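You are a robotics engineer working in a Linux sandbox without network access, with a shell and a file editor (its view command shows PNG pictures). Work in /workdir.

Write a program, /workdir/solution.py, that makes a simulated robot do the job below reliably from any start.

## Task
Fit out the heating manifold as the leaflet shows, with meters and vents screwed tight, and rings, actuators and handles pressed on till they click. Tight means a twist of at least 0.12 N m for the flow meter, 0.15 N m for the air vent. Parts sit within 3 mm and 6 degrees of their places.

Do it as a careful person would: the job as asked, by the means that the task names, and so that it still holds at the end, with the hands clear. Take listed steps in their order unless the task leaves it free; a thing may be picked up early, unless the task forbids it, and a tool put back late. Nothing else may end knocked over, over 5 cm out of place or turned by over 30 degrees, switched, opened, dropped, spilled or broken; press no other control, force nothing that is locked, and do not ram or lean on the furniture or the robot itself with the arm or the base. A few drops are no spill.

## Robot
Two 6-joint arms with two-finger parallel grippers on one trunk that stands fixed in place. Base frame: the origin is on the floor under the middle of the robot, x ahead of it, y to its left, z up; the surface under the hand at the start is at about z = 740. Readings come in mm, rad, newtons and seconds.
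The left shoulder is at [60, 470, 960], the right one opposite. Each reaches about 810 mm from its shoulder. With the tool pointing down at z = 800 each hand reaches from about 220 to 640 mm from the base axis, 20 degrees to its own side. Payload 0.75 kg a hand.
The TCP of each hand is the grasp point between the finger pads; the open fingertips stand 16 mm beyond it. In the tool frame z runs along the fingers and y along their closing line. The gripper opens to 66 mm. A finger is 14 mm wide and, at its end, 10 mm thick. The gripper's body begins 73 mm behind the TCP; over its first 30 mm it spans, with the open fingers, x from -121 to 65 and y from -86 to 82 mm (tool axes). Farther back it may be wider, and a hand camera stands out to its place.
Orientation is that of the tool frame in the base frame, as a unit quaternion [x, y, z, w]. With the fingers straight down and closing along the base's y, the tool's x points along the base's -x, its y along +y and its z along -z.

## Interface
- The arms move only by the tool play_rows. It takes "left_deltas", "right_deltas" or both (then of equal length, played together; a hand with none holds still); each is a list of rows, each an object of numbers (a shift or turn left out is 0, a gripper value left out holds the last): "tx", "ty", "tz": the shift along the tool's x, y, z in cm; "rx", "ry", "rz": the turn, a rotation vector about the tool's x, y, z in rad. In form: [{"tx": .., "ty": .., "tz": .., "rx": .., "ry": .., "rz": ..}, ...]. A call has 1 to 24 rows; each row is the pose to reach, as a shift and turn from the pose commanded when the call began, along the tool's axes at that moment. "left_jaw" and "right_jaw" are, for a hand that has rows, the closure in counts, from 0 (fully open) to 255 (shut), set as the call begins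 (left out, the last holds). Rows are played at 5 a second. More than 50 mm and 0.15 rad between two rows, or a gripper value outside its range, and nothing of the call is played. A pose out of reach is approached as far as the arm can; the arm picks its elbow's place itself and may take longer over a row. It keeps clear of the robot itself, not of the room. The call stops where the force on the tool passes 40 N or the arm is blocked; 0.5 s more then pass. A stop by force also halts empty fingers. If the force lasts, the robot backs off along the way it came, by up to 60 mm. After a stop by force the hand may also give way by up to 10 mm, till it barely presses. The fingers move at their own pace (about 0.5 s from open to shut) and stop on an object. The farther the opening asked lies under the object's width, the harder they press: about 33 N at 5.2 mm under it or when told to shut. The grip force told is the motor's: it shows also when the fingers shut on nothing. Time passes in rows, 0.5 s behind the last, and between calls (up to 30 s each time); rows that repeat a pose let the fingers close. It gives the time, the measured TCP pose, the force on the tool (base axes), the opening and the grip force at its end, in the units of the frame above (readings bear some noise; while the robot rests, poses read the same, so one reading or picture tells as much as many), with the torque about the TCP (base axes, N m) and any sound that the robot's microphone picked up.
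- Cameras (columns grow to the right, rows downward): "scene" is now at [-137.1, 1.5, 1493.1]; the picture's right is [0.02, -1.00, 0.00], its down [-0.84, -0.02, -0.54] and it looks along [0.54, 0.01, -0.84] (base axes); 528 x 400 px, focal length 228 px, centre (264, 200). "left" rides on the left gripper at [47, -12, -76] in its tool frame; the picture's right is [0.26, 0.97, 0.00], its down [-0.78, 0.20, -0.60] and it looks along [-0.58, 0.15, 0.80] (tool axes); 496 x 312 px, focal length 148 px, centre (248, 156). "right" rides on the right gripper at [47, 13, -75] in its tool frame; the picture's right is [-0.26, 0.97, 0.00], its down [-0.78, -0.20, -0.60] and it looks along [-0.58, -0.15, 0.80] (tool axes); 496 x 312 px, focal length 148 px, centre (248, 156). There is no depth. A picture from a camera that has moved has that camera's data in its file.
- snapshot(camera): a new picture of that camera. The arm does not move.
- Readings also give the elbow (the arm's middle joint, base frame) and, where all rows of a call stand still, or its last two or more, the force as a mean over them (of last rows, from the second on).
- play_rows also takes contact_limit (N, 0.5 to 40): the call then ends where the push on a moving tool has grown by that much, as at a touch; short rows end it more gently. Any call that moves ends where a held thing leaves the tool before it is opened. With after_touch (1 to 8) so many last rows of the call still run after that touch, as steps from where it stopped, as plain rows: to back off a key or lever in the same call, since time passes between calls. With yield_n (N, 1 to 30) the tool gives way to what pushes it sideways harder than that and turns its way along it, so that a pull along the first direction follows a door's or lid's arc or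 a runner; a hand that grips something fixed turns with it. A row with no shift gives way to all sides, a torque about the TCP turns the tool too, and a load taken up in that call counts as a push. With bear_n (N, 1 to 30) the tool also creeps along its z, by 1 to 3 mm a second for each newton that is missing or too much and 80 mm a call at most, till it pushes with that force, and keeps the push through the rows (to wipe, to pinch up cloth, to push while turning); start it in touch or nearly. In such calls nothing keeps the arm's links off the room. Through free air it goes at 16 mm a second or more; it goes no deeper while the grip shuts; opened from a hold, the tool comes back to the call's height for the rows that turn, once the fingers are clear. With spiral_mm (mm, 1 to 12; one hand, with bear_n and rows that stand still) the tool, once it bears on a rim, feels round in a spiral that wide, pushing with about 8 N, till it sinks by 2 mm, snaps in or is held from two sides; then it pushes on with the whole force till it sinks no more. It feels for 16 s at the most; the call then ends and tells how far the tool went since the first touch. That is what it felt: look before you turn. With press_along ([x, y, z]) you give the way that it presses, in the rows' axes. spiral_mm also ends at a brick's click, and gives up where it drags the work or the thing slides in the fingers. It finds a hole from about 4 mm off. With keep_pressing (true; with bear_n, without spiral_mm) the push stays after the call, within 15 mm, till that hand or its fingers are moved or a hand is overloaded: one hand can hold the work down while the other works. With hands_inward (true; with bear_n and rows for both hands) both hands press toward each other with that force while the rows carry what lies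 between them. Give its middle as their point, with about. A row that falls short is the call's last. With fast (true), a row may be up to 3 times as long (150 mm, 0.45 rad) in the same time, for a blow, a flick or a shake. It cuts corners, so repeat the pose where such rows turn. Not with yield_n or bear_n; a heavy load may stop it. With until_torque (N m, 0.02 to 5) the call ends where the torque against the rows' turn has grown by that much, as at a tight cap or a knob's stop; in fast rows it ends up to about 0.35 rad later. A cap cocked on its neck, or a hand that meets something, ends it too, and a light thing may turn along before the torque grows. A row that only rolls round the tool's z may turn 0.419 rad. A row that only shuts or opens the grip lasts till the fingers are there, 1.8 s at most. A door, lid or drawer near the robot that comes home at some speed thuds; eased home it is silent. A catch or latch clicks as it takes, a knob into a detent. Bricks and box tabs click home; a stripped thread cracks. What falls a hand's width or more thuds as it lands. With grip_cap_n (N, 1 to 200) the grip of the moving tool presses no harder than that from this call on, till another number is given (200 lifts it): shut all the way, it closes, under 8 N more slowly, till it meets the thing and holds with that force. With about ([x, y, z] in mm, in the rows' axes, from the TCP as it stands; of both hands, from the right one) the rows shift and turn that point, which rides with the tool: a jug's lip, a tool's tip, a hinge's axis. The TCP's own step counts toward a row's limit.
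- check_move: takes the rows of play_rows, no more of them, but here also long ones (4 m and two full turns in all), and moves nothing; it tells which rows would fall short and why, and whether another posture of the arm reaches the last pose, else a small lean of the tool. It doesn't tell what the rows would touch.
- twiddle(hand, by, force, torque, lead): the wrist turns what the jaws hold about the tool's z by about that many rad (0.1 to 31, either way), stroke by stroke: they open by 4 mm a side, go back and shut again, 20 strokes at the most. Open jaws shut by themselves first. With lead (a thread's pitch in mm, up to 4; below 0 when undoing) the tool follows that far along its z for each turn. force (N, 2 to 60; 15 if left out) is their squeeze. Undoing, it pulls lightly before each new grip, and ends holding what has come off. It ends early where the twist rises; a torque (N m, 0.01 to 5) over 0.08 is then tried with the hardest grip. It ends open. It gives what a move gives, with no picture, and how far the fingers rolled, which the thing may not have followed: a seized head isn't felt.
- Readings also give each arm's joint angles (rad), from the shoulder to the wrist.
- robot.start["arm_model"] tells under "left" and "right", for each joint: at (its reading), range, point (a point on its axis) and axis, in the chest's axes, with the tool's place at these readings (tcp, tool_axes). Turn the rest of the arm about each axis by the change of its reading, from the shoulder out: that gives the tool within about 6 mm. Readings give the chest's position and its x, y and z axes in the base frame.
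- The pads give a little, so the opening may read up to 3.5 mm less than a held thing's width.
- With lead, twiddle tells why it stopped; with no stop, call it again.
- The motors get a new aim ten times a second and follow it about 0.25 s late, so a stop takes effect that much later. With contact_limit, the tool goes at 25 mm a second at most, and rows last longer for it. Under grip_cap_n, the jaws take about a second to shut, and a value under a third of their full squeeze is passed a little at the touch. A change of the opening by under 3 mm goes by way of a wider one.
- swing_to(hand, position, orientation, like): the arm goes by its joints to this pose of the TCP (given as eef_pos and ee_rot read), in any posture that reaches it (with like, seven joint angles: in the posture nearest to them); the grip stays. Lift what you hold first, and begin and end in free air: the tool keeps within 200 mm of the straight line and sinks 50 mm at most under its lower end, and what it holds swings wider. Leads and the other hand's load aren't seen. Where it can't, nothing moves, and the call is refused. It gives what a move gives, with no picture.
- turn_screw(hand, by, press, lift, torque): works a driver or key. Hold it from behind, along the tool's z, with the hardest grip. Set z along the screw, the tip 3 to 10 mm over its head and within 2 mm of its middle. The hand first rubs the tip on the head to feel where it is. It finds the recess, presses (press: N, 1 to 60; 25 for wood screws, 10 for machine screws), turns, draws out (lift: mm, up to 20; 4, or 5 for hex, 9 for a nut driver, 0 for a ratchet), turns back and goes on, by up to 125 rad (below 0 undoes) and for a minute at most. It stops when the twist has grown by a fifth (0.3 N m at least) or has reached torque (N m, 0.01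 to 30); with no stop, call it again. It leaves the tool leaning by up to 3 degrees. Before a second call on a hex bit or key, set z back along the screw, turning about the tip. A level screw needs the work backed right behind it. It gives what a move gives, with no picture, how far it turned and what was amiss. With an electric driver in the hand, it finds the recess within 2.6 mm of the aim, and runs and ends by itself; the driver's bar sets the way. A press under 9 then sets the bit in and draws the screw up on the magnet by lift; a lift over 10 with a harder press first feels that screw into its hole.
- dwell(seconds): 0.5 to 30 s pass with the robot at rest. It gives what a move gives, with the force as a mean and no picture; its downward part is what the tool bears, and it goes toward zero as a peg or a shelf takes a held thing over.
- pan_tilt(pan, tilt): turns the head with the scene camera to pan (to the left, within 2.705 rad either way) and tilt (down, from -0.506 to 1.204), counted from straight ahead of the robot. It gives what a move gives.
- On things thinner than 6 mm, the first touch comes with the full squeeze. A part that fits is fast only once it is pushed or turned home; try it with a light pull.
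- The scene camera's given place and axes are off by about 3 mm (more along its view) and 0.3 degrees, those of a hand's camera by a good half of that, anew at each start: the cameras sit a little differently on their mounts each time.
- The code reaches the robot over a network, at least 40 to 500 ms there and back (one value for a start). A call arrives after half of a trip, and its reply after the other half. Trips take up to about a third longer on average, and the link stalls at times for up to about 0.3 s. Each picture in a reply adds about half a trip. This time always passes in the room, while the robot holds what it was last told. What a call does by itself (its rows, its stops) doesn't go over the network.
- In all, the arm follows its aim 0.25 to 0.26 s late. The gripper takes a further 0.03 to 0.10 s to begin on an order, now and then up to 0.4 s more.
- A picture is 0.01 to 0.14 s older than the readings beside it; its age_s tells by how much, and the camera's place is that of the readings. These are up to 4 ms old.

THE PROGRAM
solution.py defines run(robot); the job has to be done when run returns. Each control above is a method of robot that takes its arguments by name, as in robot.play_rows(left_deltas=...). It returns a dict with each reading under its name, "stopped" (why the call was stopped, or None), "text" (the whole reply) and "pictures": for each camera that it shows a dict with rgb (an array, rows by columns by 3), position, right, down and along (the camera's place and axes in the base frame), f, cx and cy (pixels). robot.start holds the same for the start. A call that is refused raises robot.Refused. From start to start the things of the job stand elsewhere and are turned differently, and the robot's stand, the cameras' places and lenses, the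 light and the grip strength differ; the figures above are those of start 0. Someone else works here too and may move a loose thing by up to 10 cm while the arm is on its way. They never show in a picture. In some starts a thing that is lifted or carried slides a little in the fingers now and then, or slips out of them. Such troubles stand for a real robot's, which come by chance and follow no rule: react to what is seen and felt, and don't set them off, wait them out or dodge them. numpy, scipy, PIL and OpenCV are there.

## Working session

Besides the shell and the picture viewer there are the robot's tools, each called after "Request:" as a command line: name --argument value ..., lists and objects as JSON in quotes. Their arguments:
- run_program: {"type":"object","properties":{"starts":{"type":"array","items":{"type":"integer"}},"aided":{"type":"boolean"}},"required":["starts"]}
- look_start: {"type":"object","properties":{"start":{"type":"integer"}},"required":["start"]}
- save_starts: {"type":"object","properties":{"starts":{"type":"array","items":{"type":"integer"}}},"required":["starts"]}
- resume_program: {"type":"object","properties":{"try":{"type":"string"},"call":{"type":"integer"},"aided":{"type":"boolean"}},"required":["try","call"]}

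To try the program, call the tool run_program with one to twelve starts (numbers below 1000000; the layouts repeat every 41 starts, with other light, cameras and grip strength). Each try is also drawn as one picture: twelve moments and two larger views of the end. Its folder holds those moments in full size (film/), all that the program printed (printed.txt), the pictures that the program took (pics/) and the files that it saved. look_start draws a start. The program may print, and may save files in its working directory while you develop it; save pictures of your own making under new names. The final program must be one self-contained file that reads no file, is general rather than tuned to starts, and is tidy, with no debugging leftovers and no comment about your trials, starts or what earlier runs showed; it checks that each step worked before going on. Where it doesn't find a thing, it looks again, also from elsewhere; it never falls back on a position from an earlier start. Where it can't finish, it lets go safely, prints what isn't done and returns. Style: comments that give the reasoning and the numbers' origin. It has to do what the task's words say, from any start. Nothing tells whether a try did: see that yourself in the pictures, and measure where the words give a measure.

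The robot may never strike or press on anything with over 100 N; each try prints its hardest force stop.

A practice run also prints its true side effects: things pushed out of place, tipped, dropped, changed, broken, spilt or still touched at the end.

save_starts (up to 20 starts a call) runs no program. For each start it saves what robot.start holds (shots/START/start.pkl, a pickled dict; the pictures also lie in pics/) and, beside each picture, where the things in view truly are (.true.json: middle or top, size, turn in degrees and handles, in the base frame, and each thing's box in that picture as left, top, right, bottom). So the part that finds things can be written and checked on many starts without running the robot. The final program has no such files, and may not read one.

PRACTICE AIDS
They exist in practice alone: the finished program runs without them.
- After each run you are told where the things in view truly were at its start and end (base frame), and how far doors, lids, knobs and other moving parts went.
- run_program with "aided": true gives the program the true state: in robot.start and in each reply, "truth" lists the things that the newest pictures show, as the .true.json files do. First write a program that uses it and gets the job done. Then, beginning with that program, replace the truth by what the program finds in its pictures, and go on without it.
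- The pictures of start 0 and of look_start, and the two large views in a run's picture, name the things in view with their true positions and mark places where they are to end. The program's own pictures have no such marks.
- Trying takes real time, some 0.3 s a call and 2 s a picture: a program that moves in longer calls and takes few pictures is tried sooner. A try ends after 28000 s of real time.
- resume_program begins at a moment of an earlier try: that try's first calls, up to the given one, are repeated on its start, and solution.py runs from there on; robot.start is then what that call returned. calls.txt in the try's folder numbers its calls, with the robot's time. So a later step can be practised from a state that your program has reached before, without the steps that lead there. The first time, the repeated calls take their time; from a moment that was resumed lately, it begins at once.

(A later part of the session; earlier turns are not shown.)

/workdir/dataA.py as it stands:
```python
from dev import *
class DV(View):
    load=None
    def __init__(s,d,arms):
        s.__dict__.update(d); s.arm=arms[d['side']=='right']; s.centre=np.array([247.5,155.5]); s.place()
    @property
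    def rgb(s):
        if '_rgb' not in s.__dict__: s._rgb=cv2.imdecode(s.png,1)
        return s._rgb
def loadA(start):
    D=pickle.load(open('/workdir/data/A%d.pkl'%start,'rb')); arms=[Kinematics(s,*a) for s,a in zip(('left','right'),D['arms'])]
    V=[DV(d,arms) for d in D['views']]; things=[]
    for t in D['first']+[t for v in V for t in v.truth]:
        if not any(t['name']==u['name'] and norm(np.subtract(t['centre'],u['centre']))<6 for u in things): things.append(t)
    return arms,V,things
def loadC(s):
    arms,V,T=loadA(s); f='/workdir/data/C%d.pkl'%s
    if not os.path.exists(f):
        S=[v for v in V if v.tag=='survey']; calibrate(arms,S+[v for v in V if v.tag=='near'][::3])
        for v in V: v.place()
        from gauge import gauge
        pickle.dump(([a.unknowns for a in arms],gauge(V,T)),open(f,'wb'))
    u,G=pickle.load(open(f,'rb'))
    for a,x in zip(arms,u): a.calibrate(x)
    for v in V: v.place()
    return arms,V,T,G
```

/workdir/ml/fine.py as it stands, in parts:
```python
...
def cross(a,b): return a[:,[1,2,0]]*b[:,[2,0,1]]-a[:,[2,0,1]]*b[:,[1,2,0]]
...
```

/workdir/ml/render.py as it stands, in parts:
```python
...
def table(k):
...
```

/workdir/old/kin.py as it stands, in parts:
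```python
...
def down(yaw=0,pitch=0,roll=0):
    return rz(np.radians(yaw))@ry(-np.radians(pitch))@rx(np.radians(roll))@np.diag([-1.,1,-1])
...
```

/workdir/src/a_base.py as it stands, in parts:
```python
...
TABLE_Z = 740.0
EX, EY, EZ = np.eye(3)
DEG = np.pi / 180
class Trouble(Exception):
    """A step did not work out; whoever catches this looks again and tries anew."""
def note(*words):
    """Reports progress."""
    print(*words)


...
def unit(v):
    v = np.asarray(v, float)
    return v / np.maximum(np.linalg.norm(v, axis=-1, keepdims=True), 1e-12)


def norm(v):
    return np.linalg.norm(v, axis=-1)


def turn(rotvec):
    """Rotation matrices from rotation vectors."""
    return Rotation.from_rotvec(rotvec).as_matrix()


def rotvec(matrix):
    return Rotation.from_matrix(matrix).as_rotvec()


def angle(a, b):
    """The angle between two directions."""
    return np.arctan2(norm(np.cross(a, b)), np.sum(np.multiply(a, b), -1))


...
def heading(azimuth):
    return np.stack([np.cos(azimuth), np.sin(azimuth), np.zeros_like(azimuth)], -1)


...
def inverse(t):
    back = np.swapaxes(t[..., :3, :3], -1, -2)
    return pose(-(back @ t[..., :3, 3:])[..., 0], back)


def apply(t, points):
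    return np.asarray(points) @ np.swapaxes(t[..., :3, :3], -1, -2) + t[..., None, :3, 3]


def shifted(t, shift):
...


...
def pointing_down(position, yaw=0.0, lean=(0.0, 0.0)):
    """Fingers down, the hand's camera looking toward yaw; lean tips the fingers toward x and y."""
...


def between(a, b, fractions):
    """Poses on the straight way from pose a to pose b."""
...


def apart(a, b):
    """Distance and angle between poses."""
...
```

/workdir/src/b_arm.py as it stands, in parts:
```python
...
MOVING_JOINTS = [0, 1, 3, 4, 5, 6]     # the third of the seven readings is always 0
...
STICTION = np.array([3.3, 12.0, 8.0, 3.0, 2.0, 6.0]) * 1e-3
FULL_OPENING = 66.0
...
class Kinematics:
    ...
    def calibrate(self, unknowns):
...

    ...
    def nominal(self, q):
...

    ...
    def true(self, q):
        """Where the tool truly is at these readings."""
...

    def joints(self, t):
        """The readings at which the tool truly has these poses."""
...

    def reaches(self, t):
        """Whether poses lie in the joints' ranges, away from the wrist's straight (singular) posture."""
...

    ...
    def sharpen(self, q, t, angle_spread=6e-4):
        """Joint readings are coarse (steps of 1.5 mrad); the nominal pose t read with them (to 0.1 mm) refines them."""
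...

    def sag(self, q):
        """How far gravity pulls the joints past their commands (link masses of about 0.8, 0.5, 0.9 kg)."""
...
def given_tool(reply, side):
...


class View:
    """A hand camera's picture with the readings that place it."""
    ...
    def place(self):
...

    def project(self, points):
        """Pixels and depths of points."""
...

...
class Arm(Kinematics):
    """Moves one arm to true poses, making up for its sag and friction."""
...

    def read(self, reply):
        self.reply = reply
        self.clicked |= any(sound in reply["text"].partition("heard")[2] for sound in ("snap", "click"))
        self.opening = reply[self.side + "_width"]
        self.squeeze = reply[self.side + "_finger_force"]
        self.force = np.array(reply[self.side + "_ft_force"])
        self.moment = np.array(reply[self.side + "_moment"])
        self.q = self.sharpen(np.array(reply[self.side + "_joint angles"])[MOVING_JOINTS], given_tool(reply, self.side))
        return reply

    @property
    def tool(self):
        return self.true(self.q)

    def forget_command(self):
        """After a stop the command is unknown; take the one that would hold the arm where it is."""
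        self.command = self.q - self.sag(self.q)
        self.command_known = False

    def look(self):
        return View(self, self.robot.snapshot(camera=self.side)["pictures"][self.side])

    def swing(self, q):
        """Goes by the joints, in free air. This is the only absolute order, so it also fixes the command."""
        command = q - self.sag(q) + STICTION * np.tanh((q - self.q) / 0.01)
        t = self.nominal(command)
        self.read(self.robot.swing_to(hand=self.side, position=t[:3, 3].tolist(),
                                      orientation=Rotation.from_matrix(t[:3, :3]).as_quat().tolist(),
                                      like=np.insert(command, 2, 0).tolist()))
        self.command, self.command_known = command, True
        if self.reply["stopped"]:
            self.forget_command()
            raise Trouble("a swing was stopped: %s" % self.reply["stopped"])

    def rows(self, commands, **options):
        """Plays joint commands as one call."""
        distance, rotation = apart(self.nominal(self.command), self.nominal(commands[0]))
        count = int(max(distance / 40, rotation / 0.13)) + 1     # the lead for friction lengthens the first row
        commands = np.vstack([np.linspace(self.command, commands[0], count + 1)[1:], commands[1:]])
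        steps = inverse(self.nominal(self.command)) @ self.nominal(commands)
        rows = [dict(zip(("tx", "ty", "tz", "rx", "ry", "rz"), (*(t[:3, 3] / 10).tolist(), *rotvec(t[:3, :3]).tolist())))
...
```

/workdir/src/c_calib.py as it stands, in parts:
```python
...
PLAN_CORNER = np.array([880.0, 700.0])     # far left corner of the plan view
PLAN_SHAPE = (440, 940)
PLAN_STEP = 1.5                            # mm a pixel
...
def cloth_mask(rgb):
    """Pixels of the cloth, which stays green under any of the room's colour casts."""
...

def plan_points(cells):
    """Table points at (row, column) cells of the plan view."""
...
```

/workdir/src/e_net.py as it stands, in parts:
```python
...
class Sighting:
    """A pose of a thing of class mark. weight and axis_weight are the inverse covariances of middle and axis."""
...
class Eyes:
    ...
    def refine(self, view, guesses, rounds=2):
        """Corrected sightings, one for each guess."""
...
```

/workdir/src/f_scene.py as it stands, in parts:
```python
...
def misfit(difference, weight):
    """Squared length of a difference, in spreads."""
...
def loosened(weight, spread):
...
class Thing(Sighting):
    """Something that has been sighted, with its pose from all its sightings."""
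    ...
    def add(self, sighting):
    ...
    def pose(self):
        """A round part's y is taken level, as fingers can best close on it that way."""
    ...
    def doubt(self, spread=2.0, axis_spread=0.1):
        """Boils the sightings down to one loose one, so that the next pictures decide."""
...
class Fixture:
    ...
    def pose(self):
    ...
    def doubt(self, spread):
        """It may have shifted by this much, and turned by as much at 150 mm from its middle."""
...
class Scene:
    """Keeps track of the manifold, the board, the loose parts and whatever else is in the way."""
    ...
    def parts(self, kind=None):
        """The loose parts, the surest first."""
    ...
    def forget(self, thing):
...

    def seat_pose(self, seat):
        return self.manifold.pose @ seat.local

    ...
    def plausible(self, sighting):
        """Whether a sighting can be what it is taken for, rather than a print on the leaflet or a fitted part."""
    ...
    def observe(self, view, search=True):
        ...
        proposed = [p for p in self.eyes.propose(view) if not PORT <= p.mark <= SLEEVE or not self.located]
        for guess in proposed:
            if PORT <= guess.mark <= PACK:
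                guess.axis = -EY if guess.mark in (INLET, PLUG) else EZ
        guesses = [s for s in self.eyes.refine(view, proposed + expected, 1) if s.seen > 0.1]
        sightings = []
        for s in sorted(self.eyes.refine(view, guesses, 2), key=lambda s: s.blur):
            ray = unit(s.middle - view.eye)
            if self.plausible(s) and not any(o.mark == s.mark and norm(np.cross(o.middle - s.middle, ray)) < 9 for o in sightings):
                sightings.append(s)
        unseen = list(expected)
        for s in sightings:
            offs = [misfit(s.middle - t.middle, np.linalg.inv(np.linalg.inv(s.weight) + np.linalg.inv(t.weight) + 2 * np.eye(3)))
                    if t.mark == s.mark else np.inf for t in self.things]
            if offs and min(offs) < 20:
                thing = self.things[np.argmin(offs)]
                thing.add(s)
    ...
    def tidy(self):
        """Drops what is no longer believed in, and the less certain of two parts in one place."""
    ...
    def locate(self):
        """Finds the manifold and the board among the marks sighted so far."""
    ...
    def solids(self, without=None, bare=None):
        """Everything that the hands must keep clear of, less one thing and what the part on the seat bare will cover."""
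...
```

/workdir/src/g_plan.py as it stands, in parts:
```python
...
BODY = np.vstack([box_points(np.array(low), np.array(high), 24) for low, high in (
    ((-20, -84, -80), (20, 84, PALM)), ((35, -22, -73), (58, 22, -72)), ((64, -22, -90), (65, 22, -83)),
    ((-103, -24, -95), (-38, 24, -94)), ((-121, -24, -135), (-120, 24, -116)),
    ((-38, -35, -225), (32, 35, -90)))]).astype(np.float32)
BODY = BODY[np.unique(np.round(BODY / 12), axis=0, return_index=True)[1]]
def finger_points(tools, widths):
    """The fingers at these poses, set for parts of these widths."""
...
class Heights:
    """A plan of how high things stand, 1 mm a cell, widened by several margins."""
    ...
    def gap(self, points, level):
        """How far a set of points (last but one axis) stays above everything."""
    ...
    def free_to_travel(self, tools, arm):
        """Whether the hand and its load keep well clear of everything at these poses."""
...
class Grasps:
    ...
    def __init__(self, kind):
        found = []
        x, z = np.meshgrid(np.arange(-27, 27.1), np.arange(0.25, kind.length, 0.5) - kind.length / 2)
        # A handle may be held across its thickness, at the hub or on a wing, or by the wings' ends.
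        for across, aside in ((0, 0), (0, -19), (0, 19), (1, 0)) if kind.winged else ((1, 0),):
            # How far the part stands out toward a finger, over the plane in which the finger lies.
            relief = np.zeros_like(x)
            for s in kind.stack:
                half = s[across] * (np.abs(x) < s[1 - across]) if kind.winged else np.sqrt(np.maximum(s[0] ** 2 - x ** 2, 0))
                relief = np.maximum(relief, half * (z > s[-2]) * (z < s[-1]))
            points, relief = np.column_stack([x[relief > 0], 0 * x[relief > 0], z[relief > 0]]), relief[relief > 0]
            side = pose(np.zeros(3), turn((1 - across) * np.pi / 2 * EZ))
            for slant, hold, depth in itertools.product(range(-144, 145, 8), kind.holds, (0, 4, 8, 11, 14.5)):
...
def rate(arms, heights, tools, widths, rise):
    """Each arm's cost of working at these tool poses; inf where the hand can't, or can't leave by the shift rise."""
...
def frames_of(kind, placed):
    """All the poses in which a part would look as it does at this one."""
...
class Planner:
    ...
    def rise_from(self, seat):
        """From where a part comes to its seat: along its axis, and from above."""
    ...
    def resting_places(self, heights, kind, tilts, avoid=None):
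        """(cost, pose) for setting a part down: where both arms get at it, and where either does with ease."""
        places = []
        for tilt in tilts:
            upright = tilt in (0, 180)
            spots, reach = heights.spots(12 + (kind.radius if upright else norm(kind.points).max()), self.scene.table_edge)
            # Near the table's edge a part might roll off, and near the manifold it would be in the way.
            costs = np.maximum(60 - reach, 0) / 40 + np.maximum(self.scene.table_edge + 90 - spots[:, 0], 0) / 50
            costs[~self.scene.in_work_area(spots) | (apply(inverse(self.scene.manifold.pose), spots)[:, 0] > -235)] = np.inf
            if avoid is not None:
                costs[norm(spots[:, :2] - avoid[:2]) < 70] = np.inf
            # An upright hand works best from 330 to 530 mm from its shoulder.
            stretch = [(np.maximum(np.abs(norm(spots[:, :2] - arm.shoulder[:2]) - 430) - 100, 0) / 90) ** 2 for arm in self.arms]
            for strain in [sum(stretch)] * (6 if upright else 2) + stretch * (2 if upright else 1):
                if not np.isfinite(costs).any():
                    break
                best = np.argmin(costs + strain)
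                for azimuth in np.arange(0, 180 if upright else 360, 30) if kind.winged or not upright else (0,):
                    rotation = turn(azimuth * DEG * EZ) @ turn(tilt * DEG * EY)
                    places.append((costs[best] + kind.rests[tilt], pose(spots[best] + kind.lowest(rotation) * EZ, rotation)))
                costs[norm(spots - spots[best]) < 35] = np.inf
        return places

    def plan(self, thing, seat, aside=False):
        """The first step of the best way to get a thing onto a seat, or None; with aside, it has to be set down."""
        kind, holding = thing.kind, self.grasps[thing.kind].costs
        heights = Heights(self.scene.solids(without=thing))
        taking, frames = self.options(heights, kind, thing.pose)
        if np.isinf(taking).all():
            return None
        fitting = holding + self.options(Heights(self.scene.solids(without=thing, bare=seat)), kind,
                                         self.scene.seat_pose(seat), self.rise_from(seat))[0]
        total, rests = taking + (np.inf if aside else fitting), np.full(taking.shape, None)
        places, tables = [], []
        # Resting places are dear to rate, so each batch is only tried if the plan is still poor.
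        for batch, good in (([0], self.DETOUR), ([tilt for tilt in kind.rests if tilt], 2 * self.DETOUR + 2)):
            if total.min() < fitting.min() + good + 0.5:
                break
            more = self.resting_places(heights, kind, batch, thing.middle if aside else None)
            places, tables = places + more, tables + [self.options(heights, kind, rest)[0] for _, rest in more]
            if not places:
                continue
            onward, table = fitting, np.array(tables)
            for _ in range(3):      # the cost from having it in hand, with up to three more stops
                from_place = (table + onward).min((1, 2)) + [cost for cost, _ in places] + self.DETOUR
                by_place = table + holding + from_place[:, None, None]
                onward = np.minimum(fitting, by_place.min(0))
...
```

```bash
cd /workdir; python - <<'E'
p='src/b_arm.py'; s=open(p).read()
a=s.index("    def read(self, reply):")
s=s[:a]+'''    def read(self, reply):
        self.reply = reply
        self.listen(reply)
        self.opening = reply[self.side + "_width"]
        self.force = np.array(reply[self.side + "_ft_force"])
        self.moment = np.array(reply[self.side + "_moment"])
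        self.q = self.sharpen(np.array(reply[self.side + "_joint angles"])[MOVING_JOINTS], given_tool(reply, self.side))
        return reply

    def listen(self, reply):
        self.clicked |= any(sound in reply["text"].partition("heard")[2] for sound in ("snap", "click"))

    @property
    def tool(self):
        return self.true(self.q)

    def forget_command(self):
        """After a stop the command is unknown; take the one that would hold the arm where it is."""
        self.command = self.q - self.sag(self.q)
        self.command_known = False

    def look(self):
        reply = self.robot.snapshot(camera=self.side)
        self.listen(reply)
        return View(self, reply["pictures"][self.side])

    def wait(self):
        """Lets the arm come to rest, as a picture is older than the readings beside it."""
        self.read(self.robot.dwell(seconds=0.5))

    def restate_command(self):
        """Rows count from the last command, so an unknown one is first replaced by the only absolute order there is."""
        if self.command_known:
            return
        t = self.nominal(self.command)
        self.read(self.robot.swing_to(hand=self.side, position=t[:3, 3].tolist(),
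                                      orientation=Rotation.from_matrix(t[:3, :3]).as_quat().tolist(),
                                      like=np.insert(self.command, 2, 0).tolist()))
        self.command_known = not self.reply["stopped"]

    def rows(self, commands, pace=0.13, **options):
        """Plays joint commands, in rows of at most 45 mm and pace rad; returns why it was stopped, or None."""
        commands = np.vstack([self.command, commands])
        distances, rotations = apart(self.nominal(commands[:-1]), self.nominal(commands[1:]))
        counts = np.maximum(distances / 45, rotations / pace).astype(int) + 1
        commands = np.vstack([np.linspace(a, b, count + 1)[1:] for a, b, count in zip(commands, commands[1:], counts)])
        per_call = min(24, int(3 / pace))     # a call's whole turn stays under half a turn
        for first in range(0, len(commands), per_call):
            batch = commands[first:first + per_call]
            rows = [dict(zip(("tx", "ty", "tz", "rx", "ry", "rz"), (*(t[:3, 3] / 10).tolist(), *rotvec(t[:3, :3]).tolist())))
                    for t in inverse(self.nominal(self.command)) @ self.nominal(batch)]
            self.read(self.robot.play_rows(**{self.side + "_deltas": rows, self.side + "_jaw": self.jaw}, **options))
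            self.command = batch[-1]
            if self.reply["stopped"] or "bear_n" in options:
                self.forget_command()
                break
        return self.reply["stopped"]

    def follow(self, path, **options):
        """Takes the joints through a path of readings; returns why it was stopped, or None."""
        self.restate_command()
        path = np.asarray(path)
        lead = STICTION * np.tanh(np.diff(np.vstack([self.q, path]), axis=0) / 0.001)
        return self.rows(path - self.sag(path) + lead, **options)

    def line(self, goal, step=25.0):
        """Joint readings on the straight way to a pose, at most step mm and 0.1 rad apart."""
        distance, rotation = apart(self.tool, goal)
        count = max(1, int(np.ceil(max(distance / step, rotation / 0.1))))
        path = self.joints(between(self.tool, goal, np.arange(1, count + 1) / count))
        if not np.all(np.abs(np.diff(np.vstack([self.q, path]), axis=0)) < 0.6):
            raise Trouble("a pose is out of reach")
        return path

    def move(self, goal, step=25.0, **options):
        return self.follow(self.line(goal, step), **options)

    def settle(self, goal, along, tolerance=0.6):
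        """Nudges the sticking joints until the tool is this close to a line through the goal."""
        q, last = self.line(goal)[-1], np.zeros(6)
        self.restate_command()
        for _ in range(5):
            miss = self.tool[:3, 3] - goal[:3, 3]
            if norm(np.cross(miss, along)) < tolerance and abs(miss @ along) < 1.2 and apart(self.tool, goal)[1] < 0.012:
                return
            # A joint that has to start or turn back needs a lead for its friction; one that fell short just some more.
            short = np.where(np.abs(q - self.q) > 0.0012, q - self.q, 0)
            aim = np.where((short * last > 0) | (short == 0), self.command + 0.7 * short,
                           q - self.sag(q) + 0.9 * STICTION * np.sign(short))
            last = short
            if self.rows(np.linspace(self.command, aim, 3)[1:]):
                raise Trouble("a nudge was stopped: %s" % self.reply["stopped"])

    def roll(self, by, pace, **options):
        """Turns the tool about its z and leaves the other joints' commands alone; returns how far it went."""
        self.restate_command()
        before = self.q[5]
        self.rows(self.command + by * self.sign * np.eye(6)[5], pace, **options)
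        return (self.q[5] - before) * self.sign

    def stay(self, count=1, **options):
        return self.rows(np.tile(self.command, (count, 1)), **options)

    def aim_jaws(self, opening):
        """Sets the opening that the fingers take during the next rows."""
        self.jaw = int(round(np.clip(255 * (1 - opening / FULL_OPENING), 0, 255)))

    def grip(self, opening):
        self.aim_jaws(opening)
        self.stay()
'''
open(p,'w').write(s)
# dev: keep a swing for the old helpers
p='dev.py'; s=open(p).read()
s+='''
def _swing(self,q):
    self.command=q-self.sag(q)+STICTION*np.tanh((q-self.q)/0.01); self.command_known=False; self.restate_command()
Arm.swing=_swing
'''
open(p,'w').write(s)
p='src/g_plan.py'; s=open(p).read()
s=s.replace("(0, -19), (0, 19)","(0, -21), (0, 21)")
open(p,'w').write(s)
E
cat > src/h_work.py <<'E'
from g_plan import *  # DEV

# ---------------------------------------------------------------- handling a part

class Load:
    """A part between the fingers. They fix its y and keep its axis square to y; it may still slide and swivel."""

    def __init__(self, kind, held, width):
        self.kind, self.width = kind, width
        self.pose = self.gripped = held       # in the tool frame: as known now, and as expected from the grip
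        self.spreads = np.array([0.9, 0.9, 0.03])

    def contains(self, points):
        x, y, z = np.abs(apply(inverse(self.pose), points).T[:2]).tolist() + [apply(inverse(self.pose), points)[:, 2]]
        return np.any([(np.less(x, s[0] + 3) & np.less(y, s[1] + 3) if self.kind.winged else np.hypot(x, y) < s[0] + 3)
                       & (z > s[-2] - 3) & (z < s[-1] + 3) for s in self.kind.stack], 0)

    def moved(self, change):
        """The gripped pose after a slide along the tool's x and z and a swivel about its y."""
        return pose(self.gripped[:3, 3] + [change[0], 0, change[1]], turn(change[2] * EY) @ self.gripped[:3, :3])

    def observe(self, eyes, view):
        """Corrects the pose by a picture; returns whether that showed the part."""
        guesses = [view.tool @ t for t in (self.pose, self.moved([0, 8, 0]), self.moved([0, 0, 0.4]), self.moved([0, 0, -0.4]))]
        sightings = eyes.refine(view, [Sighting(self.kind.index, t[:3, 3], t[:3, 2], t[:3, 1]) for t in guesses], 3)
        s = sightings[0] if sightings[0].seen > 0.8 else max(sightings, key=lambda s: s.seen)
        if s.seen < 0.4:
            return False
        axes, expected = view.tool[:3, :3], view.tool @ self.gripped
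        slides, swivel = axes[:, [0, 2]], np.cross(axes[:, 1], expected[:3, 2])
        axis = -s.axis if self.kind is RING and s.axis @ expected[:3, 2] < 0 else s.axis
        weight = np.zeros((3, 3))
        weight[:2, :2], weight[2, 2] = slides.T @ s.weight @ slides, swivel @ s.axis_weight @ swivel
        seen = np.append(np.linalg.solve(weight[:2, :2], slides.T @ s.weight @ (s.middle - expected[:3, 3])),
                         np.arctan2(axis @ swivel, axis @ expected[:3, 2]))
        if misfit(seen, np.linalg.inv(np.linalg.inv(weight) + np.diag(self.spreads ** 2))) > 12:
            self.spreads = np.array([5.0, 5.0, 0.25])      # it has slid, so the picture knows better
        self.pose = self.moved(np.linalg.solve(weight + np.diag(self.spreads ** -2), weight @ seen))
        return True


class Hands:
    """The steps that the job is made of. Each checks its outcome and raises Trouble if that is wrong."""

    def __init__(self, robot):
        self.robot, self.scene = robot, Scene()
        self.arms = [Arm(robot, "left"), Arm(robot, "right")]
        self.planner = Planner(self.scene, self.arms)
        self.parked = set()

    # -------- getting there

    def way_up(self, arm, q, heights):
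        """Joint readings from q upward, 10 mm apart, and the index of the first from which the hand may travel."""
        poses = shifted(arm.true(q), np.arange(10, 260, 10)[:, None] * EZ)
        ups = arm.joints(poses)
        straight = np.cumprod(arm.reaches(poses) & (ups[:, 2] > 0.4) & (np.abs(ups - np.vstack([q, ups[:-1]])) < 0.3).all(1))
        way = np.vstack([q, ups[straight > 0]])
        # Where the arm is too short to go on straight up, the shoulder lifts it as a whole.
        way = np.vstack([way, way[-1] - np.outer(0.016 * np.arange(1, 31), np.eye(6)[1])])
        free = heights.free_to_travel(arm.true(way), arm)
        return way, int(free.argmax()) if free.any() else len(way) - 1

    def travel(self, arm, goal, descend=True):
        """Goes up, over and (with descend) straight down to a pose; the other arm first makes way."""
        for other in self.arms:
            if other is not arm:
                self.park(other)
        self.parked.discard(arm)
        self.go_over(arm, goal, descend)

    def go_over(self, arm, goal, descend):
        if not arm.reaches(goal):
            raise Trouble("a pose is out of reach")
        heights = Heights(self.scene.solids())
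        (up, i), (down, j) = (self.way_up(arm, q, heights) for q in (arm.q, arm.joints(goal)))
        for extra in range(0, 30, 2):
            rise, fall = up[:i + extra + 1], down[:j + extra + 1]
            over = np.linspace(rise[-1], fall[-1], 40)
            if heights.free_to_travel(arm.true(over), arm).all():
                break
        else:
            raise Trouble("there is no free way")
        distances, rotations = apart(arm.true(over[:-1]), arm.true(over[1:]))
        over = np.linspace(over[0], over[-1], int(max(distances.max() / 32, rotations.max() / 0.1) * 39) + 2)
        # The top is held for a row, so that the lagging arm doesn't cut the corner on its way down.
        fall = fall if descend else fall[j:]
        stopped = arm.follow(np.vstack([rise[2::2], over, *([fall[-1], fall[:-1:2][::-1]] if len(fall) > 1 else [])]))
        if stopped:
            raise Trouble("the way was stopped: %s" % stopped)
        self.feel_load(arm)

    def park(self, arm):
        """High up in front of its own shoulder, an arm is clear of the other one and of everything on the table."""
        if arm not in self.parked:
            self.go_over(arm, pointing_down([330, arm.shoulder[1] * 1.06, 1060]), True)
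            self.parked.add(arm)

    def hover(self, arm, goal):
        """Goes to where the hand's camera has a good view of what lies at the goal, and takes a picture."""
        backed = [shifted(goal, -back * goal[:3, 2]) for back in (70, 45, 20, 0)]
        self.travel(arm, next((t for t in backed if arm.reaches(t)), goal), descend=False)
        return self.look(arm)

    def look(self, arm):
        arm.wait()
        self.feel_load(arm)
        return arm.look()

    def rise(self, arm, **options):
        """Goes straight up till the hand is free to travel."""
        way, top = self.way_up(arm, arm.q, Heights(self.scene.solids()))
        if top:
            return arm.follow(way[np.r_[1:top:2, top]], **options)

    # -------- taking and leaving

    def feel_load(self, arm):
        if arm.load and arm.opening < arm.load.width - 6 and arm.opening < 3:
            name, arm.load = arm.load.kind.name, None
            raise Trouble("the %s slipped out" % name)

    def best_tool(self, arm, heights, frames, held, width, rise=60 * EZ):
        """Of the frames that a part may take, the one that suits the hand best, its cost, and the opening to work with."""
        tools = frames @ inverse(held)
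        costs = rate([arm], heights, tools, width, rise)[0] + 0.1 * apart(tools, arm.tool)[1]
        best = costs.argmin()
        if np.isinf(costs[best]):
            raise Trouble("there is no room for the hand")
        return frames[best], costs[best], min(width + 2 * heights.PLAY[heights.room(tools[best:best + 1], width)[0] - 1], FULL_OPENING)

    def sight(self, thing, view):
        """Takes in a picture that has to show the thing."""
        before = thing.sightings[-1]
        self.scene.observe(view)
        if thing.sightings[-1] is before or thing not in self.scene.things:
            thing.belief -= 1
            self.scene.tidy()
            raise Trouble("the %s isn't where it was" % thing.kind.name)

    def pick(self, plan):
        arm, thing, kind = plan.arm, plan.thing, plan.thing.kind
        grasps = self.planner.grasps[kind]
        grasp, width = grasps.tools[plan.grasp], grasps.widths[plan.grasp]
        arm.aim_jaws(FULL_OPENING)
        view = self.hover(arm, plan.frame @ grasp)
        thing.doubt()
        self.sight(thing, view)
        heights = Heights(self.scene.solids(without=thing))
        frame, _, opening = self.best_tool(arm, heights, frames_of(kind, thing.pose), inverse(grasp), width)
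        # A second look from just over the part: it is sharper, and someone may have moved the part meanwhile.
        tips = finger_points(frame @ grasp, width)[:, 2].min()
        self.travel(arm, shifted(frame @ grasp, max(apply(frame, kind.points)[:, 2].max() + 8 - tips, 22) * EZ))
        self.sight(thing, self.look(arm))
        frames = frames_of(kind, thing.pose)
        frames = frames[apart(frames, frame)[1] < 0.45]
        if not len(frames):
            raise Trouble("the %s lies otherwise than it seemed" % kind.name)
        frame, _, opening = self.best_tool(arm, Heights(self.scene.solids(without=thing)), frames, inverse(grasp), width)
        goal = frame @ grasp
        arm.aim_jaws(opening)
        arm.settle(shifted(goal, (arm.tool[2, 3] - goal[2, 3]) * EZ), EZ, 1.0)
        if arm.opening > opening + 2:
            arm.stay()
        if arm.move(goal, 8) or arm.tool[2, 3] - goal[2, 3] > 3.5:
            raise Trouble("the fingers met something on their way to the %s" % kind.name)
        arm.settle(goal, EZ, 1.0)
        arm.grip(0)
        # The pads give by up to 3.5 mm, and a hexagon is 3.5 mm narrower over its flats.
        if not -5.5 < arm.opening - width < 2.5:
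            arm.grip(opening)
            raise Trouble("the fingers closed to %.0f mm on the %s, not to %.0f" % (arm.opening, kind.name, width))
        # Closing squares the part up with the pads; what remains of the hand's miss is a slide and a swivel.
        load, missed = Load(kind, inverse(grasp), width), inverse(arm.tool) @ frame
        slide, swivel = missed[:3, 3] - load.pose[:3, 3], rotvec(missed[:3, :3] @ load.pose[:3, :3].T)[1]
        load.pose = load.gripped = load.moved([slide[0], slide[2], swivel])
        load.spreads[2] = 0.02 if thing.axis[2] > 0.999 else 0.07
        arm.load = load
        self.scene.forget(thing)
        self.lift(arm)

    def lift(self, arm):
        """Takes the load up, first drawing it out from under the manifold if it lies there."""
        heights = Heights(self.scene.solids())
        points = apply(arm.tool @ arm.load.pose, arm.load.kind.points)
        shifts = [reach * heading(azimuth) for reach in range(0, 70, 10) for azimuth in np.arange(12) * 30 * DEG]
        shift = next((s for s in shifts if heights.gap(points + s + 45 * EZ, 0) > 0
                      and rate([arm], heights, shifted(arm.tool, s + 15 * EZ)[None], arm.load.width, 45 * EZ) < np.inf), 0 * EZ)
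        goals = [shifted(arm.tool, 15 * EZ), shifted(arm.tool, shift + 15 * EZ)] if shift.any() else [shifted(arm.tool, 24 * EZ)]
        stopped = any(arm.move(goal, 8) for goal in goals) or self.rise(arm)
        self.feel_load(arm)
        if stopped:
            raise Trouble("the lift was stopped: %s" % arm.reply["stopped"])

    def let_go(self, arm, opening):
        arm.restate_command()
        arm.grip(opening)
        arm.load = None

    def set_down(self, arm, rest):
        load, kind = arm.load, arm.load.kind
        frame = self.best_tool(arm, Heights(self.scene.solids()), frames_of(kind, rest), load.pose, load.width)[0]
        view = self.hover(arm, frame @ inverse(load.pose))
        self.scene.observe(view)
        load.observe(self.scene.eyes, view)
        heights = Heights(self.scene.solids())
        if heights.gap(apply(rest, kind.points), 2) < -2:
            raise Trouble("the place for the %s is taken" % kind.name)
        frame, _, opening = self.best_tool(arm, heights, frames_of(kind, rest), load.pose, load.width)
        goal = frame @ inverse(load.pose)
        self.travel(arm, shifted(goal, 14 * EZ))
        # The soft arm turns 1.5 mm too many into a touch of 2 N or so.
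        arm.move(shifted(goal, -1.5 * EZ), 4)
        self.feel_load(arm)
        self.let_go(arm, opening + 4)
        self.scene.expect(kind, rest)
        self.rise(arm)

    # -------- fitting

    def aim(self, arm, view):
        """Finds the manifold and the load anew in a picture taken over the manifold."""
        self.scene.observe(view, search=False)
        if self.scene.manifold_marks_seen < 2:
            raise Trouble("the manifold isn't where it was")
        if arm.load:
            arm.load.observe(self.scene.eyes, view)

    def fit(self, arm, seat):
        scene, load, mouth = self.scene, arm.load, seat.entry + seat.guide

        def choose():
            frame, _, opening = self.best_tool(arm, Heights(scene.solids(bare=seat)), frames_of(seat.kind, scene.seat_pose(seat)),
                                               load.pose, load.width, self.planner.rise_from(seat))
            return inverse(scene.manifold.pose) @ frame, opening

        def goal(out):
            """The tool pose at which the part is this far out of its place."""
            return shifted(scene.manifold.pose @ local, out * axis) @ inverse(load.pose)

        def remaining():
            return (arm.tool @ load.pose - scene.seat_pose(seat))[:3, 3] @ axis

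        axis = scene.seat_pose(seat)[:3, 2]
        local, opening = choose()
        scene.manifold.doubt(1.5)
        self.travel(arm, goal(mouth + 18), descend=False)
        self.aim(arm, self.look(arm))
        local, opening = choose()
        self.travel(arm, goal(mouth + 12))
        self.aim(arm, self.look(arm))
        axis = scene.seat_pose(seat)[:3, 2]
        arm.move(goal(mouth + 5), 4)
        arm.settle(goal(mouth + 5), axis)
        arm.clicked = False
        # 6 mm too far on a rim are under 10 N on the soft arm, so the way in is tried in such stages.
        for out in sorted({max(out, seat.thread) for out in (mouth - 6, seat.entry - 6, 0)}, reverse=True):
            arm.move(goal(out), 6 if out > seat.entry - 7 and remaining() < mouth else 3)
            self.feel_load(arm)
            if remaining() > out + 3:
                break
        push = dict(press_along=(-axis @ arm.tool[:3, :3]).tolist())
        if remaining() > seat.thread + 2.5 and not arm.clicked:
            arm.stay(2, bear_n=12, spiral_mm=4.5, **push)
        for force in (14, 20, 26) if seat.clicks else ():
            if not arm.clicked and remaining() < 6:
                arm.stay(6, bear_n=force, **push)
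        self.feel_load(arm)
        if not (arm.clicked if seat.clicks else remaining() < seat.thread + 3):
            short = remaining()
            arm.move(goal(mouth + 10), 6)
            load.spreads = np.maximum(load.spreads, [2.0, 2.0, 0.08])
            raise Trouble("the %s stuck %.0f mm short" % (seat.name, short))
        self.let_go(arm, opening)
        seat.filled, seat.done = True, not seat.thread
        self.rise(arm)

    def stands(self, seat, view):
        """How far out along its axis a seat's part is seen, or None if it isn't seen there."""
        t = self.scene.seat_pose(seat)
        s = self.scene.eyes.refine(view, [Sighting(seat.kind.index, t[:3, 3], t[:3, 2], t[:3, 1])], 3)[0]
        axis, miss = t[:3, 2], s.middle - t[:3, 3]
        out = axis @ s.weight @ miss / misfit(axis, s.weight)
        tilt = angle(s.axis, axis)
        if s.seen > 0.5 and misfit(miss - out * axis, loosened(s.weight, 1.0)) < 16 and (tilt < 0.35 or seat.kind is RING):
            return out
        return None

    def stroke_range(self, heights, arm, tool, width):
        """The joints for the start of the longest clockwise roll that has room, and that roll's length."""
        q = np.tile(arm.joints(tool), (109, 1))
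        q[:, 5] = arm.sign * np.linspace(-2.7, 2.7, 109)
        room = heights.room(arm.true(q), width)
        for least in (3, 2, 1):
            # For each roll, how many more follow it without a break.
            runs = np.array([np.cumprod(room[i:i + 55] >= least).sum() for i in range(len(q))])
            if runs.max() > (30 if least > 1 else 8):
                break
        else:
            raise Trouble("there is no room to turn")
        return q[runs.argmax()], 0.05 * (runs.max() - 1)

    def tighten(self, seat):
        """Screws a part down by strokes of the wrist, with the fingers straight over its top."""
        scene, kind = self.scene, seat.kind
        width, hold = (14.0, 58) if kind is METER else (30.4, 57)

        def grip_pose():
            return pointing_down(scene.seat_pose(seat)[:3, 3] + (hold - kind.length / 2 + seat.thread / 2) * EZ)

        arm = min(self.arms, key=lambda arm: norm(arm.shoulder - grip_pose()[:3, 3]))
        q, stroke = self.stroke_range(Heights(scene.solids(bare=seat)), arm, grip_pose(), width)
        arm.aim_jaws(FULL_OPENING)
        scene.manifold.doubt(1.5)
        self.travel(arm, arm.true(q), descend=False)
        view = self.look(arm)
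        self.aim(arm, view)
        if self.stands(seat, view) is None:
            raise Trouble("the %s isn't seen in its port" % seat.name)
        goal = pose(grip_pose()[:3, 3], arm.true(q)[:3, :3])
        arm.grip(width + 8)
        arm.move(shifted(goal, 34 * EZ))
        arm.settle(shifted(goal, 34 * EZ), EZ, 1.0)
        arm.move(goal, 8)
        arm.settle(goal, EZ)
        twist, turned, idle = 0.0, 0.0, None
        while twist < 1.7 * seat.torque and turned < 5 * 2 * np.pi:
            arm.grip(0)
            if abs(arm.opening - width) > 4:
                arm.grip(width + 8)
                raise Trouble("the fingers missed the %s" % seat.name)
            done = 0.0
            while twist < 1.7 * seat.torque and done < stroke - 0.05:
                # The twist rises by about 1.2 N m a rad, so the last bit is done in short steps.
                snug = twist > 0.4 * seat.torque or arm.reply["stopped"]
                by = 0.3 if idle is None else min(0.1 if snug else stroke, stroke - done)
                done += max(arm.roll(by, 0.12, **({} if snug else {"until_torque": seat.torque})), 0.02)
                # The wrist's own friction shows in the reading; the first turn of a loose part tells how much.
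                idle = min(arm.moment[2], 0.1) if idle is None else idle
                twist = arm.moment[2] - idle
                note("twist", round(turned + done, 2), round(arm.moment[2], 3), arm.reply["stopped"])  # DEV
            turned += done
            self.let_go(arm, width + 8)
            if twist < 1.7 * seat.torque:
                arm.roll((q[5] - arm.q[5]) * arm.sign, 0.4)
        self.rise(arm)
        if twist < 1.7 * seat.torque:
            raise Trouble("the %s doesn't get tight" % seat.name)
        seat.done = True
E
cat > src/i_job.py <<'E'
from h_work import *  # DEV

# ---------------------------------------------------------------- the job

class Job(Hands):
    ATTEMPTS = 14      # troubles that one seat may meet before the job is given up

    # -------- finding everything

    def survey_poses(self, arm, seed, count=16):
        """Varied postures high over the arm's side of the table: the calibration needs every joint moved widely."""
        random, heights, found = np.random.default_rng(seed), Heights(self.scene.solids()), []
        while len(found) < count:
            position = random.uniform([280, -520 if arm.sign > 0 else -80, 940], [520, 120 if arm.sign > 0 else 440, 1000])
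            outward = np.arctan2(*(position - arm.shoulder)[1::-1])
            lean = random.uniform(0, 0.6) * heading(random.uniform(0, 2 * np.pi))
            t = pointing_down(position, outward + random.uniform(-2.6, 2.6), lean)
            ahead = position + t[:3, 2] * (position[2] - TABLE_Z) / -t[2, 2]
            if arm.reaches(t) and abs(arm.joints(t)[3]) < 1.6 and ahead[0] > 300 and heights.free_to_travel(t[None], arm)[0]:
                found.append(arm.joints(t))
        return arm.true(np.array(sorted(found, key=lambda q: q[5])))

    def survey(self):
        """Calibrates the arms and finds the kit; if that fails, takes more pictures from elsewhere."""
        views = []
        for seed in range(3):
            for arm in self.arms:
                for t in self.survey_poses(arm, seed):
                    try:
                        self.travel(arm, t)
                        views.append(self.look(arm))
                    except (Trouble, self.robot.Refused) as trouble:
                        note("survey:", trouble)
            pairs, miss = calibrate(self.arms, views)
            note("calibration: %d pairs agree, to %.2f mm" % (pairs, miss))
            if pairs < 600 or miss > 1.2:
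                continue
            self.scene.things = []
            for view in views:
                self.scene.observe(view)
            if self.scene.locate():
                self.scene.table_edge = cloth_edge(views)
                return
        raise Trouble("the manifold and the board were not found")

    def look_over(self, point, yaw=0.0):
        """Looks straight down on a point of the table, or as nearly so as the nearer arm can."""
        arm = min(self.arms, key=lambda arm: norm(arm.shoulder - point))
        outward = unit((point - arm.shoulder) * [1, 1, 0])
        heights = Heights(self.scene.solids())
        # The camera looks 36 degrees past the fingers, so they hang on the robot's side of the point.
        poses = np.array([pointing_down([*(point - back * outward)[:2], TABLE_Z + 135], np.arctan2(*outward[1::-1]) + yaw, lean * outward)
                          for back in range(0, 200, 20) for lean in (0.0, 0.3)])
        poses = poses[arm.reaches(poses) & (heights.gap(apply(poses, BODY), 4) > -60)]
        if len(poses):
            arm.aim_jaws(FULL_OPENING)
            self.travel(arm, poses[0], descend=False)
            self.scene.observe(self.look(arm))

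    def search(self, kind, thorough):
        """Looks all over the work area till a part of this kind turns up."""
        board, manifold = self.scene.board.pose, self.scene.manifold.pose
        points = np.vstack([apply(board, [[x, y, 0] for y in (-200, -60, 80, 220, 340) for x in (-130, 10, 150)]),
                            apply(manifold, [[x, y, 0] for x in (-90, 30, 150) for y in (-140, 0, 130)])])
        known = self.scene.parts(kind)
        for point in sorted(points, key=lambda point: norm(point - self.last_seen.get(kind, board[:3, 3]))):
            self.look_over(point, np.pi / 2 * thorough)
            if any(thing.belief > 0.8 and thing not in known for thing in self.scene.parts(kind)):
                return

    # -------- deciding

    def best_plan(self, things, seat, aside=False):
        plans = [self.planner.plan(thing, seat, aside) for thing in things]
        # Something seen only once may be a mistake.
        return min(filter(None, plans), key=lambda plan: plan.cost + 2 * max(0, 2 - plan.thing.belief), default=None)

    def clearing_plan(self, things, seat, cost):
        """A plan that moves another part out of the way, if that pays."""
        scene, best = self.scene, None
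        for thing in things:
            for blocker in [t for t in scene.parts() if t is not thing and norm(t.middle - thing.middle) < 100]:
                scene.forget(blocker)
                freed = self.planner.plan(thing, seat)
                scene.things.append(blocker)
                if freed and freed.cost + Planner.DETOUR + 1 < cost:
                    own_seat = next((s for s in scene.seats if s.kind is blocker.kind and not s.filled), None)
                    plan = own_seat and self.planner.plan(blocker, own_seat, aside=thing.middle)
                    if plan:
                        best, cost = plan, freed.cost + Planner.DETOUR + 1
        return best

    def advance(self, seat, attempt):
        """Takes the next step toward a finished seat."""
        if seat.filled:
            return self.tighten(seat)
        things = self.scene.parts(seat.kind)
        plan = self.best_plan(things, seat)
        if plan is None or plan.cost > 9:
            plan = self.clearing_plan(things, seat, plan.cost if plan else np.inf) or plan
        if plan is None:
            for thing in things:
                self.look_over(thing.middle, attempt % 3 - 1.0)
            if not things or attempt > 1:
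                self.search(seat.kind, attempt % 2)
            raise Trouble("no %s could be got at" % seat.kind.name)
        note("%s: %s arm takes the %s at %s" % (seat.name, plan.arm.side, plan.thing.kind.name, plan.thing.middle.round()))
        self.last_seen[plan.thing.kind] = plan.thing.middle
        self.pick(plan)
        if plan.rest is not None:
            return self.set_down(plan.arm, plan.rest)
        for again in (True, False):
            try:
                return self.fit(plan.arm, seat)
            except Trouble as trouble:
                if not (again and plan.arm.load):
                    raise
                note(trouble)

    def recover(self):
        """Brings the hands back to free air, empty, and looks at what is under them."""
        for arm in self.arms:
            if arm in self.parked:
                continue
            if arm.load and arm.opening < 3:
                arm.load = None
            if arm.load:
                self.rise(arm)
                self.put_away(arm)
            else:
                if arm.jaw == 255:
                    arm.grip(arm.opening + 8)
                self.rise(arm)
                arm.grip(FULL_OPENING)
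                self.scene.observe(self.look(arm))

    def put_away(self, arm):
        """Sets the load down at the best place that its grip allows."""
        load, heights = arm.load, Heights(self.scene.solids())

        def cost(place):
            tools = frames_of(load.kind, place[1]) @ inverse(load.pose)
            return place[0] + rate([arm], heights, tools, load.width, 60 * EZ).min()

        self.set_down(arm, min(self.planner.resting_places(heights, load.kind, load.kind.rests), key=cost)[1])

    def complete(self, seat):
        troubles, steps = 0, 0
        while not seat.done:
            try:
                if troubles > self.ATTEMPTS or steps > 3 * self.ATTEMPTS:
                    return
                steps += 1
                if self.shaken:
                    self.recover()
                    self.shaken = False
                self.advance(seat, troubles)
            except (Trouble, self.robot.Refused) as trouble:
                note(trouble)
                troubles, self.shaken = troubles + 1, True

    def work(self):
        self.last_seen, self.shaken = {}, False
        self.survey()
        for seat in self.scene.seats:
            self.complete(seat)
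            if not seat.done:
                break
        for arm in self.arms:
            self.park(arm)


def run(robot):
    job = Job(robot)
    job.work()
    for seat in job.scene.seats:
        if not seat.done:
            print("not done:", seat.name)
E
python - <<'E'
p='/workdir/src/c_calib.py'; s=open(p).read()
s+='''

def cloth_edge(views):
    """The x at which the cloth, and so the table, begins."""
    points = plan_points(np.moveaxis(np.indices(PLAN_SHAPE), 0, -1)[:, 300:600:10])
    cloth = sum(cv2.remap(cloth_mask(view.rgb), view.project(points)[0].astype(np.float32), None, cv2.INTER_NEAREST)
                * (norm(points - view.eye) < 400) for view in views)
    covered = np.mean(cloth > 1, 1) > 0.4
    return points[np.flatnonzero(covered)[-1], 0, 0] if covered.any() else points[-1, 0, 0]
'''
s=s.replace("PLAN_SHAPE = (440, 940)","PLAN_SHAPE = (480, 940)")
open(p,'w').write(s)
p='/workdir/src/g_plan.py'; s=open(p).read()
s=s.replace('''    def plan(self, thing, seat, aside=False):
        """The first step of the best way to get a thing onto a seat, or None; with aside, it has to be set down."""''','''    def plan(self, thing, seat, aside=None):
        """The first step of the best way to get a thing onto a seat, or None; with aside, it is set down away from there."""''')
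s=s.replace("(np.inf if aside else fitting)","(fitting if aside is None else np.inf)").replace("batch, thing.middle if aside else None)","batch, aside)").replace("avoid[:2]) < 70]","avoid[:2]) < 110]")
open(p,'w').write(s)
p='/workdir/src/i_job.py'; s=open(p).read()
s=s.replace('''    def best_plan(self, things, seat, aside=False):
        plans = [self.planner.plan(thing, seat, aside) for thing in things]''','''    def best_plan(self, things, seat):
        plans = [self.planner.plan(thing, seat) for thing in things]''')
open(p,'w').write(s)
p='/workdir/src/f_scene.py'; s=open(p).read()
s=s.replace('''    def seat_pose(self, seat):''','''    def expect(self, kind, placed):
        """Notes a part that has just been set down."""
        sighting = Sighting(kind.index, placed[:3, 3], placed[:3, 2], placed[:3, 1], 2.0, 0.1)
        sighting.seen = 2.0
        self.things.append(Thing(sighting, self))

    def seat_pose(self, seat):''')
s=s.replace('''            if self.plausible(s) and not any(''','''            held = view.load and norm(s.middle - (view.tool @ view.load.pose)[:3, 3]) < 35
            if self.plausible(s) and not held and not any(''')
open(p,'w').write(s)
E
tail -2 ml/f1.log; python -c "
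from dataA import *
for s in (100,103,109):
    arms,V,T,G=loadC(s); print(cloth_edge([v for v in V if v.tag=='survey']),[t['centre'] for t in T if t['name']=='manifold kit board'])
"
```

```text
13000 2129 fn 0.015 fp 0.031 |R 0.96 1.5% 2.8 1.2 |S 0.83 1.6% 3.1 2.0 |H 0.69 1.4% 2.9 1.3 |M 1.12 2.0%  VAL |R 1.03 1.9% 3.1 1.3 |S 0.86 2.0% 3.7 2.3 |H 0.73 1.7% 3.8 1.6 |M 1.11 2.8%
14000 2286 fn 0.016 fp 0.028 |R 0.96 1.5% 2.7 1.1 |S 0.79 1.7% 3.0 2.0 |H 0.66 1.4% 2.7 1.3 |M 1.13 2.0%  VAL |R 0.97 1.7% 3.0 1.2 |S 0.91 2.0% 3.6 2.1 |H 0.79 1.6% 3.5 1.6 |M 1.13 2.7%
206.5 [[402.0, 95.0, 758.0]]
301.0 [[502.0, 145.0, 758.0]]
254.5 [[452.0, -5.0, 758.0]]
```

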